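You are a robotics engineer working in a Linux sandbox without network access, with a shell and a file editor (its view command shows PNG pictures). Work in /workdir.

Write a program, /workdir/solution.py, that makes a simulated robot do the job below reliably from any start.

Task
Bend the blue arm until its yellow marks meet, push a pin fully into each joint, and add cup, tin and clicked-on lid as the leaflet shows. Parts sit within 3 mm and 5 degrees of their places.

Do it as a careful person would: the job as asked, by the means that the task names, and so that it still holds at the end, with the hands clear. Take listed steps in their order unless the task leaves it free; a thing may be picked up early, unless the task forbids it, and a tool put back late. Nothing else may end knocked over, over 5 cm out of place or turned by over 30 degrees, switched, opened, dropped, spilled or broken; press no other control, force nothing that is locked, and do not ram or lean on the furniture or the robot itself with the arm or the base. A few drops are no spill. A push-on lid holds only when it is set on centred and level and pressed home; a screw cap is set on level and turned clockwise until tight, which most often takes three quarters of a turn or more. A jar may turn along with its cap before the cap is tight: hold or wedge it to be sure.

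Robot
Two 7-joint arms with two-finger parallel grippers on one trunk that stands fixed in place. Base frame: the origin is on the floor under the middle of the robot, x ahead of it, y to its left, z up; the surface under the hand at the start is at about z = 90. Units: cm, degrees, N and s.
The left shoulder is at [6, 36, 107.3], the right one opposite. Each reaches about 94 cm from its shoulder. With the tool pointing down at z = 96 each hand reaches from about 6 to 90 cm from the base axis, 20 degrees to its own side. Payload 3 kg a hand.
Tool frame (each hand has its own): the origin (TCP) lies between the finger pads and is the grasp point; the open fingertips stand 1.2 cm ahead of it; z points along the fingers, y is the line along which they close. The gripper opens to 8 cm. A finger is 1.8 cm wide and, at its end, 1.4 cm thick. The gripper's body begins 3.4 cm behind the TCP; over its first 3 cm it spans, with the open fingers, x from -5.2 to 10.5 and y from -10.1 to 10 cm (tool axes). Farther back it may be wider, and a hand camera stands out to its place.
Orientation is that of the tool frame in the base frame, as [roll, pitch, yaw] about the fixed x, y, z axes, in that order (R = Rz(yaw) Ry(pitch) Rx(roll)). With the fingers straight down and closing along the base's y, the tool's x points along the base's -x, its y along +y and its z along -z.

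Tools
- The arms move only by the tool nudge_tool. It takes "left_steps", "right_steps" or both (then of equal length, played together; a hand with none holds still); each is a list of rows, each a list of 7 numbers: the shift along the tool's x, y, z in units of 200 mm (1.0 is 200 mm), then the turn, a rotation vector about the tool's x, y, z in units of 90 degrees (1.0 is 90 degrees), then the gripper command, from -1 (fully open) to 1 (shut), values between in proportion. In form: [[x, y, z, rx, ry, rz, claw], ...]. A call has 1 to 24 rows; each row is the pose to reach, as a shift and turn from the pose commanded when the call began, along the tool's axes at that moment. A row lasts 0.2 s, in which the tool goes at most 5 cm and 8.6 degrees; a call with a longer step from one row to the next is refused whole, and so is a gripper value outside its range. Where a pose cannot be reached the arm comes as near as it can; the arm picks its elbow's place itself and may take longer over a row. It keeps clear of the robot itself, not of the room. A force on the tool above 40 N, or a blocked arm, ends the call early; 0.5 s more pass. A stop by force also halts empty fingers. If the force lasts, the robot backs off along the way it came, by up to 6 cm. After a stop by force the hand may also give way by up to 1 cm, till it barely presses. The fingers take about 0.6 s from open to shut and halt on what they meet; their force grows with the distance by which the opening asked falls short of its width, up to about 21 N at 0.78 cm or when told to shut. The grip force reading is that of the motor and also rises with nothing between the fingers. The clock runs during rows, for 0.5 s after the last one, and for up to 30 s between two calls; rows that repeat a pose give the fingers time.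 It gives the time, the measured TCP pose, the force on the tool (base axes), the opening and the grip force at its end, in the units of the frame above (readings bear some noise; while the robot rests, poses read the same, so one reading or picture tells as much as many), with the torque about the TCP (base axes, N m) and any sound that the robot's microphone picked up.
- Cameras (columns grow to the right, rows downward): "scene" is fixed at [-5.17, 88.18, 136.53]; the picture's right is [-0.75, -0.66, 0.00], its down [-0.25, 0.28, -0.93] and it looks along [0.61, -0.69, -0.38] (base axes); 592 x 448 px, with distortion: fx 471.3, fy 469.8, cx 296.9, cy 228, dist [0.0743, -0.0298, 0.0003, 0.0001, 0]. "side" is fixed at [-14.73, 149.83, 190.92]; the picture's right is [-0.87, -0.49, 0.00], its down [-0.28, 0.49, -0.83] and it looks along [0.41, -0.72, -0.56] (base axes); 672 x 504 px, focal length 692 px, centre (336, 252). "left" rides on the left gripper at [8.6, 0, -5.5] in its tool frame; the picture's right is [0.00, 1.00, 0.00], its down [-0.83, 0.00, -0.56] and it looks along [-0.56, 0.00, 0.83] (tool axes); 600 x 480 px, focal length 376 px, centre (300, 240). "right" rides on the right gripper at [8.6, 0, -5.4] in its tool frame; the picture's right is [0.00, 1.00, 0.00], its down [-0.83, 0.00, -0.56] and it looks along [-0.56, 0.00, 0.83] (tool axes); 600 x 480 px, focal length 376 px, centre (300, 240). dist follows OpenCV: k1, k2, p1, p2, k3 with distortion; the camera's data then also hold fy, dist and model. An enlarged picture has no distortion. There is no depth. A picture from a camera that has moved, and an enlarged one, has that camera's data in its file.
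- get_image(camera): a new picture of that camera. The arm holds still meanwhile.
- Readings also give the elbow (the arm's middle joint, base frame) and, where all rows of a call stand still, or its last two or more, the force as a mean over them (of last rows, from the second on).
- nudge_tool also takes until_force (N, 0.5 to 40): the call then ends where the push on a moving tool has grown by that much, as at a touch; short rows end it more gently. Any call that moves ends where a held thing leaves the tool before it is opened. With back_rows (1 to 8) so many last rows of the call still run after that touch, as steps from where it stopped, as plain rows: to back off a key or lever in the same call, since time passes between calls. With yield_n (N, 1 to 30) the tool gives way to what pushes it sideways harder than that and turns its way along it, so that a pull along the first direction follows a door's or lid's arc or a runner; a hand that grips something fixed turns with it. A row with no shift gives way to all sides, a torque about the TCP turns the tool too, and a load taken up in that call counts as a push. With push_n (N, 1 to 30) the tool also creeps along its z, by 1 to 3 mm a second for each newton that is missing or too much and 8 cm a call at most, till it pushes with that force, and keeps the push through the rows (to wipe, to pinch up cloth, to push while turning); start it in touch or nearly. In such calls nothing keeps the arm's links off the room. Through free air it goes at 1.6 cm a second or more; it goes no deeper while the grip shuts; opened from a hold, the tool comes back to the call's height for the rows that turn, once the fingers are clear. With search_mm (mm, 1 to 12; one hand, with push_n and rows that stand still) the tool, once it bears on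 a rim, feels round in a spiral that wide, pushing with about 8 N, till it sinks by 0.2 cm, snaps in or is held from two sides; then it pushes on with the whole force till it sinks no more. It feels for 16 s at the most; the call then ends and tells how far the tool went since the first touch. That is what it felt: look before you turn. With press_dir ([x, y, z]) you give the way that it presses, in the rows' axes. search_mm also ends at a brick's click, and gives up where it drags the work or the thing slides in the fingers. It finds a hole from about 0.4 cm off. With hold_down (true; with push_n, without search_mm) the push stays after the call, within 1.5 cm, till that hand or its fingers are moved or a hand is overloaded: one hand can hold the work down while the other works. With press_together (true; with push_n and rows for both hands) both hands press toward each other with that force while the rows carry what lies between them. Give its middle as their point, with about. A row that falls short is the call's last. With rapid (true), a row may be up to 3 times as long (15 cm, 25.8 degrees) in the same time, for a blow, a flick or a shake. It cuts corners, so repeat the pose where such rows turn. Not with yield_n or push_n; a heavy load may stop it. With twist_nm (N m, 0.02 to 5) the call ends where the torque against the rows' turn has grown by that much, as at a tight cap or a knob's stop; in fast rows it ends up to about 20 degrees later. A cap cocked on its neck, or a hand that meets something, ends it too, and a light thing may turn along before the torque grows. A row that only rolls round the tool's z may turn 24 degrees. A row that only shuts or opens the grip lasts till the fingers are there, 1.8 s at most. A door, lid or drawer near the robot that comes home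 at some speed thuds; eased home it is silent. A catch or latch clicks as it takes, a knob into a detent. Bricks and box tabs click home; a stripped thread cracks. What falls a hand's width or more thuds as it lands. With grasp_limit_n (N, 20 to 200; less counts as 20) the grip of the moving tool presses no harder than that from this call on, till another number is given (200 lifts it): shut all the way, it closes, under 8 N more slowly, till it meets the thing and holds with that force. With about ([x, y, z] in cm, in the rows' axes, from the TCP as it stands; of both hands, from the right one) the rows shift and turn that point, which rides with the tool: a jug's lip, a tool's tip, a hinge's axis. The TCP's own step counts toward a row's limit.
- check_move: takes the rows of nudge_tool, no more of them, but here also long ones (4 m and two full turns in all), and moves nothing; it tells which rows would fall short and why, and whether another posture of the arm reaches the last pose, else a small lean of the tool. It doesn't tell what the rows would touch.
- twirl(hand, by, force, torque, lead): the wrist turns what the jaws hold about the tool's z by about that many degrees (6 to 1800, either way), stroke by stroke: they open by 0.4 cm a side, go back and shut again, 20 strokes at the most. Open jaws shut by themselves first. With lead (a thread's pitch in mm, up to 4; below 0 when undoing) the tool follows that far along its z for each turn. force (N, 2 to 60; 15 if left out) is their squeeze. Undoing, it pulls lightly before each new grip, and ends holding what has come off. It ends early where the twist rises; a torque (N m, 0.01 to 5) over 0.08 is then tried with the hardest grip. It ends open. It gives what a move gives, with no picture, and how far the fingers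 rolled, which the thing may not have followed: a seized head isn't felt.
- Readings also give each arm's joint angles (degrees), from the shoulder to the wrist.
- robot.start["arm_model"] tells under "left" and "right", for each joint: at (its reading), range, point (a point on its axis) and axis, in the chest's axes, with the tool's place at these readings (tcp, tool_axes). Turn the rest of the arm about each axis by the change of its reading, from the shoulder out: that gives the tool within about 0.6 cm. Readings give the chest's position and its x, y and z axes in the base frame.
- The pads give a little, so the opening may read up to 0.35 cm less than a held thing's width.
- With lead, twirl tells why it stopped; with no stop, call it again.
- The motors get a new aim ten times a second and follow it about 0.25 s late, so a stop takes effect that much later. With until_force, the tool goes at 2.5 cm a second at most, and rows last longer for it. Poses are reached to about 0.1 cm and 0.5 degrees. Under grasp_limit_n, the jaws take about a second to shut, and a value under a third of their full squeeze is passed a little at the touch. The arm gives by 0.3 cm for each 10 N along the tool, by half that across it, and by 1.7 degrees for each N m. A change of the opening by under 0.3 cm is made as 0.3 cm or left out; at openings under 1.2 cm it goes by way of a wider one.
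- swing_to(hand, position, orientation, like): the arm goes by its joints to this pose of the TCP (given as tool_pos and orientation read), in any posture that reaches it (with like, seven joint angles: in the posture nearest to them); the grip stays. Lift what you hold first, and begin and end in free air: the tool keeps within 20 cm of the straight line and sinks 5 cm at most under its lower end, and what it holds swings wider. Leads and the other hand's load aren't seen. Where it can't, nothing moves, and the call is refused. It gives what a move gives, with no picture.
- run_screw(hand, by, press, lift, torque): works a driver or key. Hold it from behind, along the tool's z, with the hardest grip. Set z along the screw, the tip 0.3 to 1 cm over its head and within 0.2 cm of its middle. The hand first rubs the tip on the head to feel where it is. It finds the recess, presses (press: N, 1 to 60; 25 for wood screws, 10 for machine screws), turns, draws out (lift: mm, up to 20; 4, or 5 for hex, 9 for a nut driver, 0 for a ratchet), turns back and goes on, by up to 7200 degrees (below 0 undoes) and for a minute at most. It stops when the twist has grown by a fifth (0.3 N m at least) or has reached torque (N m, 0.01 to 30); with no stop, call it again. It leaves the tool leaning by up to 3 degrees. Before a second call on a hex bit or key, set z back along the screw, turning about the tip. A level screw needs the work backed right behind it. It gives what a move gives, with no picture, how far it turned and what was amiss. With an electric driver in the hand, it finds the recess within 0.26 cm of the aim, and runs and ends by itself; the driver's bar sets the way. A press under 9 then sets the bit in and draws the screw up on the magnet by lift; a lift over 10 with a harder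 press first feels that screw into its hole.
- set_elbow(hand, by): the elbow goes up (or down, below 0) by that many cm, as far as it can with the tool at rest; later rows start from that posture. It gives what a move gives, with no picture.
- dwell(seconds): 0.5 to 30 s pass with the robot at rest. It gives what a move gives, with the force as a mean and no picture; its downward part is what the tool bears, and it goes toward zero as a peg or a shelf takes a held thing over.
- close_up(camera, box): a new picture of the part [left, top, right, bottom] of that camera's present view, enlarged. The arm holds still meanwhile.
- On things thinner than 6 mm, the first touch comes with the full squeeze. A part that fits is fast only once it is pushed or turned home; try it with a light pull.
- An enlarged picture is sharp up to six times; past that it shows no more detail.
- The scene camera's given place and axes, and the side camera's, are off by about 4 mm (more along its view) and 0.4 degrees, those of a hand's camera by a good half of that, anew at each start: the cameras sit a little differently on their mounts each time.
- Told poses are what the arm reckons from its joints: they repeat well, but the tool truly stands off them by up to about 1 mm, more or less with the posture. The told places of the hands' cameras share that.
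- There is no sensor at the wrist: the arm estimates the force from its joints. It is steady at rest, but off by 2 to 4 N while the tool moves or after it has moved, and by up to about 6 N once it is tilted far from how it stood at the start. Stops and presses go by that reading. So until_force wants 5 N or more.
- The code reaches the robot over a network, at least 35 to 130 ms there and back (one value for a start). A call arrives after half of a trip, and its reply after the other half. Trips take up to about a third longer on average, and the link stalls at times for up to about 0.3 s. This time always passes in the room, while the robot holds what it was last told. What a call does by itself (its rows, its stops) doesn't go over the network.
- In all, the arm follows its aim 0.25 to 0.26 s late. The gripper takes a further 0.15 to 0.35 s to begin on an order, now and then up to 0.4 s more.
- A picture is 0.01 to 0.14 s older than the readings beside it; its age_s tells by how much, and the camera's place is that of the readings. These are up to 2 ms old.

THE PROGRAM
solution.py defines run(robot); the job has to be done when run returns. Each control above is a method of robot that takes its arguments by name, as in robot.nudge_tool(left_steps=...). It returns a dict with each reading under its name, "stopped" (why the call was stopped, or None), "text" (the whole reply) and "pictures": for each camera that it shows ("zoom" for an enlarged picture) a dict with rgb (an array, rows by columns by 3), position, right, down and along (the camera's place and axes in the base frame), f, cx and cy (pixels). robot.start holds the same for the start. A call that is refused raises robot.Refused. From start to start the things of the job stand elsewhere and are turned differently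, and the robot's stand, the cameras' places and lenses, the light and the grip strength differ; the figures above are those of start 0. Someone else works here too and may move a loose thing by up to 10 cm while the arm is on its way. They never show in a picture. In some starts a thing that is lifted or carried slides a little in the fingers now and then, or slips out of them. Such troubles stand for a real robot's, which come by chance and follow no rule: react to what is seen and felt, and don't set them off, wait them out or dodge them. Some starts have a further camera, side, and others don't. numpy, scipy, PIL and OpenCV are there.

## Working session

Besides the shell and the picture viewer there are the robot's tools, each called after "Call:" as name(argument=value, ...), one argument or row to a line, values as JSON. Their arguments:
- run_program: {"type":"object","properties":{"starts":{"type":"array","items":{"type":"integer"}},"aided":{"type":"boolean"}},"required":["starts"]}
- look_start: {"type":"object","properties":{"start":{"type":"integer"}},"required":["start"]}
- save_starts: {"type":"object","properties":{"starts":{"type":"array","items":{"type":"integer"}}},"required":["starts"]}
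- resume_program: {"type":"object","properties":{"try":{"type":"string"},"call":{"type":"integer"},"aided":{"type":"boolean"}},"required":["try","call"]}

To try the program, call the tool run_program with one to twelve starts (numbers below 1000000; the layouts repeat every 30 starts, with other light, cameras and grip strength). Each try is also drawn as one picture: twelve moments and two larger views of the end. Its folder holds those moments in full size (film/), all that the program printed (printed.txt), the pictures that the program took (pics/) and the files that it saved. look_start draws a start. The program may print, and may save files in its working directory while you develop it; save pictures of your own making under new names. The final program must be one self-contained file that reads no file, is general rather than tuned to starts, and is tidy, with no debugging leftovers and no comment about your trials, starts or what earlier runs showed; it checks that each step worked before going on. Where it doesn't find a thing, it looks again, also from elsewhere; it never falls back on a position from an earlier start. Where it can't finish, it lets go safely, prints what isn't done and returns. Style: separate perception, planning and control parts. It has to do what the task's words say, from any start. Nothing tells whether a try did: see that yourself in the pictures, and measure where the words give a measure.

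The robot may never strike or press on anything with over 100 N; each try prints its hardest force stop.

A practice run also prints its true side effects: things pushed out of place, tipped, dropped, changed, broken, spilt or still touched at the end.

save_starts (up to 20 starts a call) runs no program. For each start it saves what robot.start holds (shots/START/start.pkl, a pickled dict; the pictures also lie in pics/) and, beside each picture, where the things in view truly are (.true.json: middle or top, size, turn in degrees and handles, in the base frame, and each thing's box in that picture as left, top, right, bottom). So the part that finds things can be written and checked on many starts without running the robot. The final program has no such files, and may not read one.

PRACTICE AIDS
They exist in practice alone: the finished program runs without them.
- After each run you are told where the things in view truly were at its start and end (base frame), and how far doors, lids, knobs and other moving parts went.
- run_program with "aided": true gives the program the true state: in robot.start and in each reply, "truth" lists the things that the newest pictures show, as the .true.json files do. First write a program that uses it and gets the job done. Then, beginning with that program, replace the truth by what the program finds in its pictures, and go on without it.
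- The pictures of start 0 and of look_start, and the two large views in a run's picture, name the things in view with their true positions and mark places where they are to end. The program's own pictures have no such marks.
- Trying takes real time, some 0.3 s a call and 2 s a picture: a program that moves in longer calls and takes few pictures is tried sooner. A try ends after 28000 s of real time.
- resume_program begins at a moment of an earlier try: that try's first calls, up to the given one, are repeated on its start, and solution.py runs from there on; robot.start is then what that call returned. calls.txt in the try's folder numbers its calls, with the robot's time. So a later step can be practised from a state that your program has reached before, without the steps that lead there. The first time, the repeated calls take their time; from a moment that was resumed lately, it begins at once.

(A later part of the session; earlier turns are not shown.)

```bash
cd /workdir; ls -la . src dev runs; wc -l src/* dev/*.py; cat src/a_geometry.py
```

```text
.:
total 72
drwxr-xr-x  8 agent agent  4096 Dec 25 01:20 .
drwxr-xr-x 22 root  root   4096 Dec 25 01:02 ..
drwxr-xr-x  2 agent agent  4096 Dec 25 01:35 dev
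-rw-r--r--  1 agent agent   764 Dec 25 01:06 mont.py
drwxr-xr-x  2 agent agent  4096 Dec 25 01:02 pics
drwxr-xr-x  8 agent agent  4096 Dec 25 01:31 runs
drwxr-xr-x 14 agent agent  4096 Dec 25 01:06 shots
-rw-r--r--  1 agent agent 29809 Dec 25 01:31 solution.py
drwxr-xr-x  2 agent agent  4096 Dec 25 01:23 src
drwxr-xr-x  3 agent agent  4096 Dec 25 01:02 start0
-rw-r--r--  1 agent agent   774 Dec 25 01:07 tab.py

dev:
total 88
drwxr-xr-x 2 agent agent 4096 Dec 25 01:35 .
drwxr-xr-x 8 agent agent 4096 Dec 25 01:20 ..
-rw-r--r-- 1 agent agent 2898 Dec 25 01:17 ba0.py
-rw-r--r-- 1 agent agent  512 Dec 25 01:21 cam.npy
-rw-r--r-- 1 agent agent 1001 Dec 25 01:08 e1.py
-rw-r--r-- 1 agent agent 1376 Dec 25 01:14 e2.py
-rw-r--r-- 1 agent agent 2237 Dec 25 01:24 e3.py
-rw-r--r-- 1 agent agent 1477 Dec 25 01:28 e4.py
-rw-r--r-- 1 agent agent  840 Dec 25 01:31 e5.py
-rw-r--r-- 1 agent agent  951 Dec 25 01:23 env.py
-rw-r--r-- 1 agent agent 1258 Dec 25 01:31 fitpin.py
-rw-r--r-- 1 agent agent 1692 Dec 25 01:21 fitrev.py
-rw-r--r-- 1 agent agent 5410 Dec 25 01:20 fitshape.py
-rw-r--r-- 1 agent agent  894 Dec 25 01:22 handview.py
-rw-r--r-- 1 agent agent  926 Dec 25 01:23 ik1.py
-rw-r--r-- 1 agent agent 2358 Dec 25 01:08 lib0.py
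-rw-r--r-- 1 agent agent 3225 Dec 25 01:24 lib1.py
-rw-r--r-- 1 agent agent 1776 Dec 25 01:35 null1.py
-rw-r--r-- 1 agent agent 1967 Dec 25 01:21 shape.json
-rw-r--r-- 1 agent agent  552 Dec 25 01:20 shape0.py
-rw-r--r-- 1 agent agent  376 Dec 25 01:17 util.py

runs:
total 32
drwxr-xr-x 8 agent agent 4096 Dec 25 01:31 .
drwxr-xr-x 8 agent agent 4096 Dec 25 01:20 ..
drwxr-xr-x 4 agent agent 4096 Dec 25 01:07 002_start1
drwxr-xr-x 4 agent agent 4096 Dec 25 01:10 003_start1
drwxr-xr-x 4 agent agent 4096 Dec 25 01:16 004_start1
drwxr-xr-x 4 agent agent 4096 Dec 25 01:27 005_start1
drwxr-xr-x 4 agent agent 4096 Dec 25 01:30 006_start1
drwxr-xr-x 4 agent agent 4096 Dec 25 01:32 007_start1

src:
total 40
drwxr-xr-x 2 agent agent  4096 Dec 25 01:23 .
drwxr-xr-x 8 agent agent  4096 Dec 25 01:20 ..
-rw-r--r-- 1 agent agent  7087 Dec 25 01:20 a_geometry.py
-rw-r--r-- 1 agent agent  5574 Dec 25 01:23 b_shapes.py
-rw-r--r-- 1 agent agent 10128 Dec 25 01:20 c_edges.py
-rw-r--r-- 1 agent agent  2955 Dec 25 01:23 f_kinematics.py
  218 src/a_geometry.py
  120 src/b_shapes.py
  199 src/c_edges.py
   58 src/f_kinematics.py
   36 dev/ba0.py
   17 dev/e1.py
   27 dev/e2.py
   32 dev/e3.py
   25 dev/e4.py
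   14 dev/e5.py
   16 dev/env.py
   17 dev/fitpin.py
   24 dev/fitrev.py
   59 dev/fitshape.py
   15 dev/handview.py
   22 dev/ik1.py
   44 dev/lib0.py
   49 dev/lib1.py
   22 dev/null1.py
   10 dev/shape0.py
   11 dev/util.py
 1035 total
"""Pose the blue training arm, pin its joints, and add tin, lid and cup.

Parts of this file: geometry, shapes, perception, planning, control, the job.
Lengths are in cm, angles in degrees, forces in N, all in the robot's base frame.
"""
import itertools
import math

import cv2
import numpy as np
from scipy.optimize import least_squares
from scipy.spatial import ConvexHull
from scipy.spatial.transform import Rotation

# --------------------------------------------------------------------------
# Geometry
# --------------------------------------------------------------------------

X, Y, Z = np.eye(3)
HANDS = ("left", "right")
SIDE = {"left": 1.0, "right": -1.0}
OTHER = {"left": "right", "right": "left"}
TABLE = 90.0


def vec(*values):
    return np.array(values, float)


def unit(v):
    v = np.asarray(v, float)
    return v / np.maximum(np.linalg.norm(v, axis=-1, keepdims=True), 1e-12)


def polar(degrees):
    return vec(math.cos(math.radians(degrees)), math.sin(math.radians(degrees)))


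def heading(degrees):
    return np.append(polar(degrees), 0.0)


def azimuth(v):
    return math.degrees(math.atan2(v[1], v[0]))


def angle_between(a, b):
    return math.degrees(math.acos(float(np.clip(unit(a) @ unit(b), -1, 1))))


def spin(degrees):
    """Rotation matrix of a rotation vector that is given in degrees."""
    return cv2.Rodrigues(np.radians(np.asarray(degrees, float)))[0]


def spin_of(matrix):
    return np.degrees(Rotation.from_matrix(matrix).as_rotvec())


def axes(z, x):
    """Axes with the given z, and with x as near to the given one as can be."""
    z = unit(z)
    x = unit(x - z * (x @ z))
    return np.column_stack([x, np.cross(z, x), z])


def axes_along(z):
    return axes(z, X if abs(unit(z)[0]) < 0.8 else Y)


class Pose:
    """A place p and axes R."""

    def __init__(self, p=(0, 0, 0), R=None):
        self.p = np.array(p, float)
        self.R = np.eye(3) if R is None else R

    def __matmul__(self, other):
        return Pose(self.p + self.R @ other.p, self.R @ other.R)

    def __call__(self, points):
        return np.asarray(points, float) @ self.R.T + self.p

    def inverse(self):
        return Pose(-self.R.T @ self.p, self.R.T)

    def shifted(self, by):
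        return Pose(self.p + by, self.R)

    def backed(self, by):
        return self.shifted(-by * self.z)

    def distance(self, other):
        """Length and angle between two poses."""
        return np.linalg.norm(other.p - self.p), np.linalg.norm(spin_of(self.R.T @ other.R))

    def line_to(self, other, step, turn):
        """Evenly spaced poses up to the other one, without this one."""
        length, angle = self.distance(other)
        n = max(1, math.ceil(length / step), math.ceil(angle / turn))
        twist = spin_of(self.R.T @ other.R)
        return [Pose(self.p + (other.p - self.p) * i / n, self.R @ spin(twist * i / n))
                for i in range(1, n + 1)]

    @property
    def z(self):
        return self.R[:, 2]


def small_pose(six):
    return Pose(six[:3], spin(six[3:6]))


class Solid:
    """A convex body between two parallel loops with the same number of corners.

    tint weighs the logarithms of red, green and blue so that the body stands out from what
    lies behind it; it is zero for bare metal and None where the outline is of no use.
    """

    def __init__(self, lower, upper, tint=None, creases=False):
        self.corners = np.vstack([lower, upper])
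        self.tint, self.creases = tint, creases
        self.n = n = len(lower)
        middle = self.corners.mean(0)
        cap = unit(np.cross(lower[n // 3] - lower[0], lower[2 * n // 3] - lower[0]))
        normals = np.vstack([unit(np.cross(np.roll(lower, -1, 0) - lower, upper - lower)), cap, cap])
        anchors = np.vstack([lower, lower[0], upper[0]])
        self.normals = normals * np.sign(((anchors - middle) * normals).sum(1))[:, None]
        self.offsets = (self.normals * anchors).sum(1)
        self.middle = middle
        self.radius = np.linalg.norm(self.corners - middle, axis=1).max()

    def clearance(self, points):
        """A lower bound of each point's distance from the body; negative inside."""
        return (points @ self.normals.T - self.offsets).max(-1)

    def hit(self, eye, rays):
        """How many ray lengths from the eye each ray meets the body; inf where it does not."""
        slope = rays @ self.normals.T
        room = self.offsets - self.normals @ eye
        t = room / np.where(np.abs(slope) < 1e-9, 1e-9, slope)
        enter = np.where(slope < 0, t, -np.inf).max(1)
        leave = np.where(slope >= 0, t, np.inf).min(1)
        return np.where((enter < leave) & (enter > 0), enter, np.inf)

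    def edges(self, eye):
        """Pairs of corner numbers for the edges that an eye sees as outline or crease."""
        n = self.n
        faces = self.normals @ eye > self.offsets
        here = np.arange(n)
        after = np.roll(here, -1)
        pairs = [np.column_stack([here, here + n])[faces[:n] != np.roll(faces[:n], 1)]]
        for first, cap in ((0, faces[n]), (n, faces[n + 1])):
            shown = (faces[:n] | cap) if self.creases else (faces[:n] != cap)
            pairs.append(np.column_stack([here, after])[shown] + first)
        return np.vstack(pairs)


class Decal:
    """A flat patch on a surface: a mark, a cap or a hole."""

    def __init__(self, loop, normal, tint):
        self.corners, self.normal, self.tint = loop, normal, tint
        self.middle = loop.mean(0)

    def edges(self, eye):
        here = np.arange(len(self.corners))
        facing = unit(eye - self.middle) @ self.normal > 0.3
        return np.column_stack([here, np.roll(here, -1)])[:len(here) if facing else 0]


def circle(radius, centre=(0, 0), n=40):
    a = np.arange(n) * 2 * np.pi / n
    return np.column_stack([np.cos(a), np.sin(a)]) * radius + centre


def rounded(discs, n=48):
    """The outline of the hull of discs, each (u, v, radius)."""
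    a = (np.arange(n) + 0.5) * 2 * np.pi / n
    ways = np.column_stack([np.cos(a), np.sin(a)])
    discs = np.asarray(discs, float)
    outer = discs[(ways @ discs[:, :2].T + discs[:, 2]).argmax(1)]
    return outer[:, :2] + ways * outer[:, 2:]


def rectangle(u0, u1, v0, v1):
    return vec((u0, v0), (u1, v0), (u1, v1), (u0, v1))


def dash(degrees, inner, outer, width, centre=(0, 0)):
    c, s = polar(degrees)
    return rectangle(inner, outer, -width / 2, width / 2) @ vec((c, s), (-s, c)) + centre


def at_x(loop, x):
    return np.column_stack([np.full(len(loop), x), loop])


def at_z(loop, z):
    return np.column_stack([loop, np.full(len(loop), z)])


def slab_x(loop, x0, x1, tint=None):
    return Solid(at_x(loop, x0), at_x(loop, x1), tint)


def slab_z(loop, z0, z1, tint=None):
    return Solid(at_z(loop, z0), at_z(loop, z1), tint)


def box(x0, x1, y0, y1, z0, z1, tint=None):
    return slab_z(rectangle(x0, x1, y0, y1), z0, z1, tint)


def cone(z0, r0, z1, r1, tint=None, creases=False, centre=(0, 0), n=40):
    return Solid(at_z(circle(r0, centre, n), z0), at_z(circle(r1, centre, n), z1), tint, creases)
```

```bash
cd /workdir; cat src/b_shapes.py src/c_edges.py
```

```text
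# --------------------------------------------------------------------------
# Shapes of the parts and of the robot's hand
# --------------------------------------------------------------------------

BLUE = (-0.5, -0.5, 1.0)
NOT_BLUE = (0.5, 0.5, -1.0)
HOLE = (0.0, 0.0, -1.0)
DARK = (-0.33, -0.33, -0.33)
LIGHT = (0.33, 0.33, 0.33)
METAL = (0.0, 0.0, 0.0)
RED = (1.0, -0.5, -0.5)
ORANGE = (1.0, 0.0, -1.0)

# The blue arm, drawn with its marks together. Its frame stands on the table under the turret's
# axis, x runs along the three level joints, and the arm reaches toward -y.
JOINTS = ("turret", "shoulder", "elbow", "wrist")
JOINT_RANGES = ((-45, 60), (-30, 45), (-90, 15), (-45, 75))
PLATE = (-9.0, 8.5, -17.5, 9.0)
PLATE_TOP, BASE_TOP, TURRET_TOP = 0.75, 3.8, 5.0
SHOULDER = vec(0, 10.5)
ELBOW = 17 * polar(110)
WRIST = 14 * polar(235)
FRONT = (-2.15, -0.38)
BACK = (-0.13, 1.9)
WRIST_RING = vec(-1.27, -6.6, 0.58)
CUP_RING = vec(-5.8, -13.5, 1.35)
# For each joint: the link that has the mouth of its pin's hole, the mouth, and the way in.
HOLES = (
    (1, np.append(5.52 * polar(121.9), TURRET_TOP), -Z),
    (2, np.append(FRONT[0], 1.9 * polar(80)), X),
    (2, np.append(FRONT[0], ELBOW + 1.9 * polar(70)), X),
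    (4, np.append(FRONT[0], 1.9 * polar(90)), X),
)


def blue_arm_links():
    """Solids and decals of base, turret, upper arm, forearm and wrist, each in its own frame."""
    def face_mark(degrees, inner, outer, centre, x):
        return Decal(at_x(dash(degrees, inner, outer, 0.36, centre), x), -X, NOT_BLUE)

    def top_mark(inner, outer, z):
        return Decal(at_z(dash(195, inner, outer, 0.36), z), Z, NOT_BLUE)

    def cap(centre):
        return Decal(at_x(circle(0.86, centre, 20), FRONT[0] - 0.09), -X, NOT_BLUE)

    def hole(joint):
        _, mouth, way = HOLES[joint]
        return Decal(Pose(mouth, axes_along(way))(at_z(circle(0.33, n=12), 0)), -way, HOLE)

    def motor(centre):
        return slab_x(circle(2.3, centre, 16), BACK[1], 3.5)

    origin, r = vec(0, 0), 1.25
    plate = [(x, y, r) for x in (PLATE[0] + r, PLATE[1] - r) for y in (PLATE[2] + r, PLATE[3] - r)]
    c, s = polar(235)
    cover = rectangle(4.15, 10.3, 3.0, 4.5) @ vec((c, s), (s, -c))
    base = [slab_z(rounded(plate, 16), 0, PLATE_TOP, DARK), cone(PLATE_TOP, 7.47, BASE_TOP, 7.47, BLUE),
            top_mark(6.67, 7.43, BASE_TOP), cone(PLATE_TOP, 2.42, CUP_RING[2], 2.42, centre=CUP_RING[:2], n=16)]
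    turret = [cone(BASE_TOP, 6.58, TURRET_TOP, 6.58, BLUE),
              slab_x(rounded([(*SHOULDER, 3.57), (-2.9, TURRET_TOP, 0.1), (2.9, TURRET_TOP, 0.1)]), *BACK, BLUE),
              motor(SHOULDER), top_mark(5.36, 6.56, TURRET_TOP), hole(0),
              face_mark(10, 2.85, 3.52, SHOULDER, BACK[0])]
    upper = [slab_x(rounded([(0, 0, 2.8), (*ELBOW, 2.56)]), *FRONT, BLUE), cap(origin), cap(ELBOW), hole(1), hole(2),
             face_mark(10, 1.78, 2.62, origin, FRONT[0]), face_mark(125, 1.57, 2.41, ELBOW, FRONT[0])]
    forearm = [slab_x(rounded([(0, 0, 3.28), (*WRIST, 3.18)]), *BACK, BLUE), slab_x(cover, 0.3, 1.6, BLUE),
               motor(origin), motor(WRIST),
               face_mark(125, 2.54, 3.17, origin, BACK[0]), face_mark(40, 2.51, 3.12, WRIST, BACK[0])]
    wrist = [slab_x(rounded([(0, 0, 2.51), (-3.18, 0, 0.99)]), *FRONT, BLUE), cap(origin), hole(3),
             face_mark(40, 1.56, 2.41, origin, FRONT[0]),
             cone(-WRIST_RING[2], 2.56, WRIST_RING[2], 2.56, METAL, True, WRIST_RING[:2], 24)]
    return base, turret, upper, forearm, wrist


LINKS = blue_arm_links()


def link_poses(values):
    """Frames of the five links for values (x, y, z, yaw, and the four joint angles)."""
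    poses = [Pose(values[:3], spin(Z * values[3]))]
    for pivot, axis, angle in zip((vec(0, 0), SHOULDER, ELBOW, WRIST), (Z, X, X, X), values[4:8]):
        poses.append(poses[-1] @ Pose(np.append(0, pivot), spin(axis * angle)))
    return poses


def blue_arm(values):
    return [(item, pose) for items, pose in zip(LINKS, link_poses(values)) for item in items]


# A pin's frame lies in the middle of its head, with z toward the tip.
HEAD_RADIUS, HEAD_HALF, SHAFT_RADIUS, PIN_TIP = 0.8, 0.9, 0.3, 4.5
PIN = [cone(-HEAD_HALF, HEAD_RADIUS, HEAD_HALF, HEAD_RADIUS, RED, n=24),
       cone(HEAD_HALF, SHAFT_RADIUS, PIN_TIP - 0.3, SHAFT_RADIUS, METAL, n=12),
       cone(PIN_TIP - 0.3, SHAFT_RADIUS, PIN_TIP, 0.15, METAL, n=12)]

# Tin, lid and cup have their frames in the middle of the foot.
TIN_FLANGE, TIN_TOP, LID_TOP, CUP_TOP = 4.0, 7.0, 3.4, 5.25
VESSELS = {
    "tin": [cone(0, 1.7, TIN_FLANGE, 2.0, METAL), cone(TIN_FLANGE, 2.35, 4.35, 2.35, METAL),
            cone(4.35, 2.0, TIN_TOP, 2.0, METAL), Decal(at_z(circle(1.9), TIN_TOP), Z, DARK)],
    "lid": [cone(0, 2.35, 1.22, 2.35, METAL, True), cone(1.22, 2.35, 2.0, 0.88),
            cone(2.0, 0.88, 3.3, 0.88, METAL, n=24)],
    "cup": [cone(0, 1.78, CUP_TOP, 2.54, ORANGE)],
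}
HOLDER = box(-8.5, 8.5, -2.5, 2.5, 0, 4, DARK)


def finger_solids(gap, margin=0.0):
    """The two fingers in the tool's frame."""
    solids = []
    for sign in (1, -1):
        def section(half, inner, outer, z):
            span = sorted((sign * (gap / 2 + inner - margin), sign * (gap / 2 + outer + margin)))
            return at_z(rectangle(-half - margin, half + margin, *span), z)
        solids += [Solid(section(0.9, 0, 1.4, 1.2 + margin), section(0.9, 0, 1.4, -0.7)),
                   Solid(section(0.9, 0.3, 1.4, -0.7), section(1.05, 1.0, 2.6, -2.4)),
                   Solid(section(1.05, 1.0, 2.6, -2.4), section(1.05, 1.0, 2.6, -3.6))]
    return solids


# --------------------------------------------------------------------------
# Perception: pictures, and fitting shapes to the edges in them
# --------------------------------------------------------------------------


class View:
    """A picture of a hand's camera, with the tool's pose and the fingers' opening."""

    def __init__(self, picture, hand, tool, gap):
        self.hand, self.tool, self.gap = hand, tool, gap
        self.rgb = picture["rgb"].astype(np.float32)
        self.f = float(picture["f"])
        self.centre = vec(picture["cx"] - 0.5, picture["cy"] - 0.5)
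        self.size = vec(self.rgb.shape[1], self.rgb.shape[0])
        told = np.column_stack([picture["right"], picture["down"], picture["along"]])
        self.told = Pose(picture["position"], Rotation.from_matrix(told).as_matrix())
        self.camera = self.told

    def project(self, points, camera=None):
        camera = camera or self.camera
        local = (np.asarray(points) - camera.p) @ camera.R
        return self.f * local[..., :2] / np.maximum(local[..., 2:], 0.1) + self.centre

    def rays(self, pixels):
        flat = (np.asarray(pixels, float) - self.centre) / self.f
        return np.concatenate([flat, np.ones(flat.shape[:-1] + (1,))], -1) @ self.camera.R.T

    def on_level(self, pixels, height):
        rays = self.rays(pixels)
        return self.camera.p + rays * (height - self.camera.p[2]) / np.minimum(rays[..., 2:], -1e-3)

    def inside(self, pixels, margin=2):
        return ((pixels > margin) & (pixels < self.size - 1 - margin)).all(-1)

    def sample(self, pixels, image=None):
        """The image at an array of pixels of shape (m, n, 2)."""
        grid = np.ascontiguousarray(pixels, np.float32)
        return cv2.remap(self.rgb if image is None else image, grid, None, cv2.INTER_LINEAR,
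                         borderMode=cv2.BORDER_REPLICATE)

    def fingers(self, margin=0.25):
        return [(solid, self.tool) for solid in finger_solids(self.gap, margin)]

    def sees(self, points, others=()):
        """Which points lie in the picture and are hidden neither by fingers nor by the others."""
        rays = points - self.camera.p
        depth = first_hit(self.fingers() + list(others), self.camera.p, rays)[0]
        return self.inside(self.project(points)) & (depth > 1 - 0.2 / np.linalg.norm(rays, axis=1))


def tinted(rgb, tint):
    return np.log(rgb + 8.0) @ np.asarray(tint, np.float32)


def first_hit(placed, eye, rays):
    """For each ray, how far along it the first of the placed solids is, and that one's number."""
    depth = np.full((len(placed) + 1, len(rays)), np.inf)
    for i, (item, pose) in enumerate(placed):
        if isinstance(item, Solid):
            depth[i] = item.hit((eye - pose.p) @ pose.R, rays @ pose.R)
    return depth.min(0), depth.argmin(0)


def corners_of(placed):
    return np.vstack([pose(item.corners) for item, pose in placed])


class Edges:
    """Points on the edges of placed shapes that a view should show, and where it does show them."""

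    def __init__(self, view, placed, others=(), spacing=0.4):
        self.view = view
        eye = view.camera.p
        ends, share, owner, first = [], [], [], 0
        for i, (item, pose) in enumerate(placed):
            if item.tint is not None:
                pairs = item.edges((eye - pose.p) @ pose.R)
                length = np.linalg.norm(item.corners[pairs[:, 0]] - item.corners[pairs[:, 1]], axis=1)
                count = np.ceil(length / (spacing if isinstance(item, Solid) else spacing / 2)).astype(int)
                ends.append(np.repeat(pairs, count, 0) + first)
                share += [(np.arange(c) + 0.5) / c for c in count]
                owner.append(np.full(count.sum(), i))
            first += len(item.corners)
        self.ends, self.owner = np.vstack(ends), np.concatenate(owner)
        self.share = np.concatenate(share + [np.zeros(0)])[:, None]
        corners = corners_of(placed)
        self.pixels = view.project(self.points(corners))
        along = unit(view.project(corners[self.ends[:, 1]]) - view.project(corners[self.ends[:, 0]]))
        normals = np.column_stack([along[:, 1], -along[:, 0]])
        middles = view.project(np.array([pose(item.middle) for item, pose in placed]))[self.owner]
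        self.normals = normals * np.sign((normals * (self.pixels - middles)).sum(1))[:, None]
        self.tints = np.array([item.tint or METAL for item, _ in placed], np.float32)[self.owner]
        self.depth = (self.points(corners) - eye) @ view.camera.z
        self.keep(view.inside(self.pixels, 4) & (self.depth > 3))
        self.keep(view.sees(self.points(corners), list(placed) + list(others)))
        beyond = view.rays(self.pixels + self.normals * (0.08 * view.f / self.depth)[:, None])
        blockers = list(placed) + view.fingers()
        depth, behind = first_hit(blockers, eye, beyond)
        kinds = [item.tint for item, _ in blockers]
        alike = np.array([isinstance(placed[o][0], Solid) and not placed[o][0].creases
                          and kinds[o] == kinds[b] for o, b in zip(self.owner, behind)], bool)
        self.keep(np.isinf(depth) | (~alike & (depth > self.depth - 0.5)))
        self.found = np.zeros(len(self.pixels), bool)
        self.seen = self.pixels

    def keep(self, chosen):
        for name in ("ends", "share", "owner", "pixels", "normals", "tints", "depth"):
            setattr(self, name, getattr(self, name)[chosen])

    def points(self, corners):
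        return corners[self.ends[:, 0]] * (1 - self.share) + corners[self.ends[:, 1]] * self.share

    def search(self, reach):
        """Look for each edge up to reach (cm) to either side of where it is expected."""
        if not len(self.pixels):
            return self
        view = self.view
        span = max(2.5, reach * view.f / np.median(self.depth))
        step = max(0.5, span / 24)
        pad = max(3, round(2.0 * max(1.0, view.f / 800) / step))
        half = math.ceil(span / step) + pad
        offsets = np.arange(-half, half + 1) * step
        grid = self.pixels[:, None] + offsets[:, None] * self.normals[:, None]
        across = (self.normals @ vec((0, 1), (-1, 0)))[:, None]
        colours = sum(view.sample(grid + across * k) for k in (-1.5, -0.5, 0.5, 1.5)) / 4
        logs = np.log(colours + 8.0)
        sums = np.cumsum(np.pad(logs, ((0, 0), (1, 0), (0, 0))), 1)
        k = np.arange(pad, len(offsets) - pad)
        jump = ((sums[:, k] - sums[:, k - pad]) - (sums[:, k + 1 + pad] - sums[:, k + 1])) / pad
        bare = ~self.tints.any(1)
        strength = np.where(bare[:, None], 1.5 * np.abs(jump).mean(2), np.einsum("mkc,mc->mk", jump, self.tints))
        score = np.sqrt(np.maximum(strength, 0)) * np.exp(-0.5 * (offsets[k] / (1.2 * span)) ** 2)
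        best = score.argmax(1)
        rows = np.arange(len(best))
        window = colours[rows[:, None], k[best][:, None] + np.arange(-pad, pad + 1)]
        change = window[:, 0] - window[:, -1]
        slope = np.maximum(-np.einsum("mkc,mc->mk", np.diff(window, axis=1), change), 0) ** 2
        fine = (slope * (np.arange(-pad, pad) + 0.5)).sum(1) / np.maximum(slope.sum(1), 1e-9)
        self.found = (strength[rows, best] > 0.07) & (best > 0) & (best < len(k) - 1)
        self.seen = self.pixels + self.normals * (offsets[k[best]] + fine * step)[:, None]
        return self

    def misfit(self, corners, camera):
        """How far (cm) each edge point lies from the edge that was found for it."""
        off = ((self.view.project(self.points(corners), camera) - self.seen) * self.normals).sum(1)
        return off * self.depth / self.view.f


class Fit:
    """The result of fit_edges: values, their covariance, and the share of edges that agree."""

    def __init__(self, values, covariance, edges, agree):
        self.values, self.covariance, self.edges, self.agree = values, covariance, edges, agree
        self.count = int(sum(a.sum() for a in agree))
        self.quality = self.count / max(1, sum(len(a) for a in agree))

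    def quality_of(self, owners):
        flags = np.concatenate([a[np.isin(e.owner, owners)] for e, a in zip(self.edges, self.agree)])
        return flags.mean() if len(flags) else 0.0


def fit_edges(views, shape, guess, prior, covariance, reaches, camera=None, others=(), spacing=0.4,
              tolerance=0.06):
    """Move shape(values) until its edges lie on those in the views.

    camera(values, number) gives a view's camera where that is being estimated too.
    """
    values = np.array(guess, float)
    stiffness = np.linalg.inv(covariance)
    camera = camera or (lambda _, i: views[i].camera)

    def misfits(v):
        corners = corners_of(shape(v))
        return [e.misfit(corners, camera(v, i)) for i, e in enumerate(edges)]

    for reach in reaches:
        for i, view in enumerate(views):
            view.camera = camera(values, i)
        edges = [Edges(view, shape(values), others, spacing).search(reach) for view in views]
        found = np.concatenate([e.found for e in edges])
        noise = np.concatenate([np.maximum(0.012, 0.4 * e.depth / e.view.f)
                                * math.sqrt(max(1.0, len(e.depth) / 40)) for e in edges])
        start = np.concatenate(misfits(values))
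        slopes = np.column_stack([(np.concatenate(misfits(values + 1e-3 * d)) - start) / 1e-3
                                  for d in np.eye(len(values))])
        change = np.zeros(len(values))
        for scale in (1.0, 0.5, 0.3, 0.2, 0.2):
            off = start + slopes @ change
            weight = found / noise ** 2 / (1 + (off / max(0.04, scale * reach)) ** 2) ** 2
            normal = slopes.T @ (weight[:, None] * slopes) + stiffness
            change = -np.linalg.solve(normal, slopes.T @ (weight * start) + stiffness @ (values - prior))
        values = values + change
    for i, view in enumerate(views):
        view.camera = camera(values, i)
    agree = [e.found & (np.abs(off) < np.maximum(tolerance, 0.9 * e.depth / e.view.f))
             for e, off in zip(edges, misfits(values))]
    return Fit(values, np.linalg.inv(normal), edges, agree)
```

```bash
cd /workdir; cat src/f_kinematics.py dev/lib1.py dev/e3.py dev/e4.py dev/e5.py dev/env.py dev/util.py
```

```text
# --------------------------------------------------------------------------
# Planning: the robot's kinematics
# --------------------------------------------------------------------------


class Chain:
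    """One of the robot's arms, from the model that the robot tells at the start."""

    def __init__(self, model, chest):
        self.at = np.array(model["at"], float)
        self.low, self.high = np.array(model["range"], float).T
        self.points = chest(model["point"])
        self.axes = unit(np.array(model["axis"], float) @ chest.R.T)
        tool_axes = Rotation.from_matrix(np.array(model["tool_axes"], float).T).as_matrix()
        self.home = chest @ Pose(model["tcp"], tool_axes)
        self.cross = np.array([np.cross(np.eye(3), a) for a in self.axes])
        self.square = self.cross @ self.cross

    def frames(self, q):
        """For joint angles of shape (n, 7): how each link has turned and shifted from the model's."""
        angle = np.radians(q - self.at)[..., None, None]
        turns = np.eye(3) + np.sin(angle) * self.cross + (1 - np.cos(angle)) * self.square
        shifts = self.points - np.einsum("njab,jb->nja", turns, self.points)
        for j in range(1, 7):
            shifts[:, j] = shifts[:, j - 1] + np.einsum("nab,nb->na", turns[:, j - 1], shifts[:, j])
            turns[:, j] = turns[:, j - 1] @ turns[:, j]
        return turns, shifts

    def tool(self, q):
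        turns, shifts = self.frames(np.atleast_2d(q))
        return Pose(shifts[0, 6], turns[0, 6]) @ self.home

    def room(self, q):
        """Degrees to the nearest joint limit."""
        return np.minimum(q - self.low, self.high - q).min(-1)

    def solve(self, places, turns, seeds, steps=40):
        """Joint angles for a batch of tool poses, kept off the limits, and which were reached."""
        q = np.array(seeds, float)
        for step in range(steps + 1):
            R, p = self.frames(q)
            tip = p[:, 6] + R[:, 6] @ self.home.p
            twist = Rotation.from_matrix(turns @ (R[:, 6] @ self.home.R).transpose(0, 2, 1)).as_rotvec()
            error = np.hstack([places - tip, 30 * twist])
            if step == steps:
                return q, np.linalg.norm(error, axis=1) < 0.15
            ways = np.einsum("njab,jb->nja", R, self.axes)
            arms = tip[:, None] - p - np.einsum("njab,jb->nja", R, self.points)
            J = np.concatenate([np.cross(ways, arms), 30 * ways], 2)
            inverse = J @ np.linalg.inv(J.transpose(0, 2, 1) @ J + 2.0 * np.eye(6))
            away = np.exp((self.low - q) / 15) - np.exp((q - self.high) / 15)
            away *= 0.4 * (step < steps - 4)
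            change = away + np.einsum("njk,nk->nj", inverse, error - np.einsum("njk,nj->nk", J, away))
            change = np.degrees(change)
            change *= np.minimum(1, 25 / np.maximum(np.abs(change).max(1, keepdims=True), 1e-9))
            q = np.clip(q + change, self.low + 1, self.high - 1)


class Bot:
    def __init__(s,robot):
        s.r=robot; s.last=robot.start; s.grip={'left':-1.,'right':-1.}
        st=robot.start;ch=Pose(st['chest position'],np.array(st['chest axes']).T)
        s.C={h:Chain(st['arm_model'][h],ch) for h in HANDS} if 'arm_model' in st else None
        s.rng=np.random.default_rng(0)
    def pose(s,h): return Pose(s.last[h+'_tool_pos'],Rotation.from_euler('xyz',s.last[h+'_orientation'],degrees=True).as_matrix())
    def q(s,h): return np.array(s.last[h+'_joint angles'])
    def call(s,name,**k):
        r=getattr(s.r,name)(**k)
        if 'left_tool_pos' in r: s.last=r
        return r
    def rows(s,h,poses,g):
        I=s.pose(h).inverse()
        return [[*map(float,(I@P).p/20),*map(float,spin_of((I@P).R)/90),float(g)] for P in poses]
    def rep(s,h,P,tag=''):
        r=s.last;N=s.pose(h)
        print(tag,h,'t',r['t'],'at',N.p,'err',np.round(N.p-P.p,2),round(N.distance(P)[1],2),'F',r[h+'_force'],'T',r[h+'_ft_torque'],'gap',r[h+'_finger_gap'],r[h+'_grip_force'],'q',r[h+'_joint angles'])
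        extra=[l for l in r['text'].split('\n') if not l.startswith(('left_','right_','t:','chest')) and 'joints allow' not in l]
        if extra or r['stopped']: print('    >>',r['stopped'],extra)
    def opening(s,h,gap): s.grip[h]=float(1-gap/4)
    def move(s,h,P,step=3.0,ang=7.0,hold=0,**k): return s.path(h,s.pose(h).line_to(P,step,ang)+[P]*hold,**k)
    def path(s,h,ps,**k):
        for i in range(0,len(ps),22):
            r=s.call('nudge_tool',**{h+'_steps':s.rows(h,ps[i:i+22],s.grip[h])},**k)
            if r['stopped']: break
        s.rep(h,ps[-1]);return r
    def ik(s,h,poses,n=32):
        c=s.C[h];q=c.at+s.rng.normal(size=(n,7))*[30,20,30,20,60,30,80];q[:4]=s.q(h);q=np.clip(q,c.low+5,c.high-5);sc=np.full(n,30.)
        for i,P in enumerate(poses):
            qn,ok=c.solve(np.tile(P.p,(n,1)),np.tile(P.R,(n,1,1)),q,40 if i==0 else 12)
            if i==0: q0=qn
            q=qn;R,p=c.frames(q);el=p[:,3]+R[:,3]@c.points[3]
            sc=np.minimum(sc,np.where(ok&(el[:,2]>112),c.room(q),-100))
        i=(sc-0.04*np.linalg.norm(q0-s.q(h),axis=1)).argmax();return q0[i],sc[i]
    def swing(s,h,poses):
        q,sc=s.ik(h,poses);P=poses[0];print('like',q.round(1),sc)
        r=s.call('swing_to',hand=h,position=[float(a) for a in P.p],orientation=[float(a) for a in Rotation.from_matrix(P.R).as_euler('xyz',degrees=True)],like=[float(a) for a in q]);s.rep(h,P,'swing')
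    def pic(s,h): return s.call('get_image',camera=h)
    def zoom(s,h,box): return s.call('close_up',camera=h,box=box)
    def zoomat(s,h,P,w=100):
        v=View(s.r.start['pictures'][h],h,None,8) if h in s.r.start['pictures'] else None
        if h in HANDS:
            cam=s.pose(h)@Pose((8.6,0,-5.45),np.column_stack([[0,1,0],unit([-0.8265,0,-0.5629]),unit([-0.5629,0,0.8265])]));l=cam.inverse()(P);u=376*l[:2]/l[2]+(300,240)
        else: u=v.project(P)
        return s.zoom(h,[float(a) for a in (max(0,u[0]-w),max(0,u[1]-.8*w),min(590,u[0]+w),min(446 if h=='scene' else 480,u[1]+.8*w))])
    def truth(s,tag=''):
        r=s.pic('scene');print('TRUTH',tag,[(t['name'][-9:],t.get('now',t['centre']),t.get('tilt','')) for t in r.get('truth',[]) if 'leaflet' not in t['name']])
def run(robot):
    b=Bot(robot)
    O=[63.5,8.5,90,0]
    def grasp(link,q,p,z,x): return link_poses(np.r_[O,q])[link]@Pose(p,axes(z,x))
    b.move('left',b.pose('left').shifted(vec(0,0,8)));b.move('right',b.pose('right').shifted(vec(-5,-10,10)))
    d=np.r_[0,polar(110)];n=np.r_[0,polar(20)]
    G=lambda q:grasp(2,q,X*-1.27+11*d+1.0*n,-n,d)
    b.opening('left',5)
    b.swing('left',[G([30,30,0,0]).backed(10),G([30,30,0,0]),G([0,30,0,0]),G([0,0,0,0]),G([0,0,0,0]).backed(8)])
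    b.move('left',G([30,30,0,0]),step=2);b.opening('left',0);b.move('left',b.pose('left'),hold=3);b.truth()
    for a in (27,24,12): b.path('left',[G([a,30,0,0])]*2) if a>20 else b.path('left',[G([x,30,0,0]) for x in (21,18,15,12)])
    b.path('left',[G([x,30,0,0]) for x in (9,6,3,1,0,0)]);b.truth()
    b.path('left',[G([0,x,0,0]) for x in (28,26,24)]);b.truth()
    b.path('left',[G([0,x,0,0]) for x in (21,18,15,12,9,6,3,1,0,0)]);b.truth()
    b.opening('left',5);b.move('left',b.pose('left'),hold=3);b.move('left',b.pose('left').backed(10));b.truth()
    b.swing('left',[Pose((45,35,125),np.diag([-1.,1,-1]))])
    d=np.r_[0,polar(235)];n=np.r_[0,polar(145)]
    G=lambda q:grasp(3,q,X*0.88+8.0*d+2.2*n,-n,-d)
    b.opening('right',4)
    b.swing('right',[G([0,0,-60,0]).backed(8),G([0,0,-60,0]),G([0,0,-30,0]),G([0,0,0,0]),G([0,0,0,0]).backed(8)])
    b.move('right',G([0,0,-60,0]),step=2);b.opening('right',0);b.move('right',b.pose('right'),hold=3);b.truth()
    b.path('right',[G([0,0,x,0]) for x in (-57,-54,-51)]);b.truth()
    b.path('right',[G([0,0,x,0]) for x in list(range(-48,0,4))+[-1,0,0]]);b.truth()
    b.opening('right',4);b.move('right',b.pose('right'),hold=3);b.move('right',b.pose('right').backed(10));b.truth()
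    z=unit(vec(0,.5,-.87))
    G=lambda q:grasp(4,q,vec(-1.27,-6.6,0),z,Y)
    b.opening('right',8)
    b.move('right',G([0,0,0,45]).backed(8))
    b.move('right',G([0,0,0,45]),step=2);b.opening('right',0);b.move('right',b.pose('right'),hold=3);b.truth()
    b.path('right',[G([0,0,0,x]) for x in (42,39,36)]);b.truth()
    b.path('right',[G([0,0,0,x]) for x in list(range(32,0,-4))+[1,0,0]]);b.truth()
    b.opening('right',8);b.move('right',b.pose('right'),hold=3);b.move('right',b.pose('right').backed(10));b.truth()
def run(robot):
    b=Bot(robot)
    print(robot.start.keys())
    D=np.diag([-1.,1,-1])
    b.swing('right',[Pose((45,-30,125),D)])
    c=vec(49.3,34.1,90.8);u=heading(-120+90)
    G=Pose(c+0.9*u+Z*0.55,axes(-Z,u))
    b.opening('left',4)
    b.swing('left',[G.backed(15),G]);b.move('left',G.backed(12),hold=1);b.pic('left');b.zoomat('left',c,70)
    b.move('left',G.backed(3));b.move('left',G,step=1,hold=1);b.pic('left');b.zoomat('left',c,130)
    b.opening('left',0);b.move('left',G,hold=3);b.pic('left')
    b.move('left',G.backed(15));b.pic('left');b.truth()
    H=vec(42,0,118);u=unit(vec(0,1,-1));za=unit(vec(0,-1,-1))
    A=Pose(H+2.7*u-0.55*za,axes(za,u))
    b.swing('left',[A]);b.move('left',A,hold=1)
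    b.opening('right',4)
    B=Pose(H-0.5*u,axes(u,za))
    b.swing('right',[B.backed(8),B]);b.move('right',B.backed(8),hold=1);b.pic('right');b.zoomat('right',H,70);b.truth()
    for R in (axes(u,za),axes(u,X),axes(u,-X),axes(u,-za)):
        ps=b.pose('right').line_to(Pose(B.backed(8).p,R),5,30)+Pose(B.backed(8).p,R).line_to(Pose(B.p,R),1,10)
        print(len(ps),robot.check_move(right_steps=b.rows('right',ps,0))['text'])
    b.move('right',B,step=1,hold=1);b.pic('right');b.pic('left');b.zoomat('scene',H,50)
    b.opening('right',0);b.move('right',B,hold=3)
    b.opening('left',3);b.move('left',A,hold=3)
    b.move('right',B.backed(8));b.pic('right');b.zoomat('right',B.backed(8)(Z*2),100);b.pic('left');b.zoomat('left',B.backed(8)(Z*2),100);b.truth()
def run(robot):
    b=Bot(robot);b.grip['right']=1.
    D=np.diag([-1.,1,-1])
    b.move('left',b.pose('left').backed(8))
    b.swing('left',[Pose((45,40,125),D)])
    L=link_poses([63.5,8.5,90,0,0,-0.6,0.5,-0.4])
    k,m,w=HOLES[1];M=L[k](m)
    G=Pose(M-5.0*X,axes(X,Z))
    b.swing('right',[G.backed(6),G,G.backed(-4)])
    b.move('right',G.backed(1.0),step=1.5,hold=2);b.pic('right');b.zoomat('right',M,90)
    b.move('right',G.backed(-3.9),step=0.3,until_force=10);b.pic('right');b.truth()
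    b.move('right',G.backed(-4.2),step=0.3,until_force=15);b.pic('right');b.truth()
    b.move('right',G.backed(-4.6),step=0.3,until_force=15);b.pic('right');b.zoomat('right',M,90);b.truth()
    b.opening('right',3);b.move('right',b.pose('right'),hold=3);b.move('right',b.pose('right').backed(6));b.pic('right');b.zoomat('right',M,70);b.truth()
from util import *
import pickle
for f in sorted(glob.glob('/workdir/src/*.py')): exec(compile(open(f).read(),f,'exec'))
def start(s): return pickle.load(open(f'/workdir/shots/{s}/start.pkl','rb'))
def chains(s):
    st=start(s);ch=Pose(st['chest position'],np.array(st['chest axes']).T)
    return {h:Chain(st['arm_model'][h],ch) for h in HANDS}
CAMR=np.column_stack([[0,1,0],unit([-0.8265,0,-0.5629]),unit([-0.5629,0,0.8265])])
def mkview(f,hand='right',gap=8):
    d=load(f);v=View(d,hand,None,gap);v.tool=v.told@Pose((8.6,0,-5.45),CAMR).inverse();v.name=f;return v
def draw(e,agree=None,k=1):
    im=np.clip(255*(e.view.rgb/255)**0.7,0,255).astype(np.uint8);im=cv2.resize(im,None,fx=k,fy=k,interpolation=cv2.INTER_CUBIC)
    for i,p in enumerate(e.pixels):
        c=(0,255,0) if agree is not None and agree[i] else (255,0,0)
        cv2.circle(im,tuple(int(round(a*16)) for a in (p+.5)*k-.5),12,c,-1,cv2.LINE_AA,4)
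    return Image.fromarray(im)
import json,numpy as np,cv2,glob,os,sys
from PIL import Image
sys.path.insert(0,'/workdir')
from mont import mont
def load(f):
    f=f[:-4] if f.endswith('.png') else f
    d=json.load(open(f+'.json'))
    for k in ('position','right','down','along','dist'):
        if k in d: d[k]=np.array(d[k],float)
    d['rgb']=np.array(Image.open(f+'.png').convert('RGB'))
    return d
```

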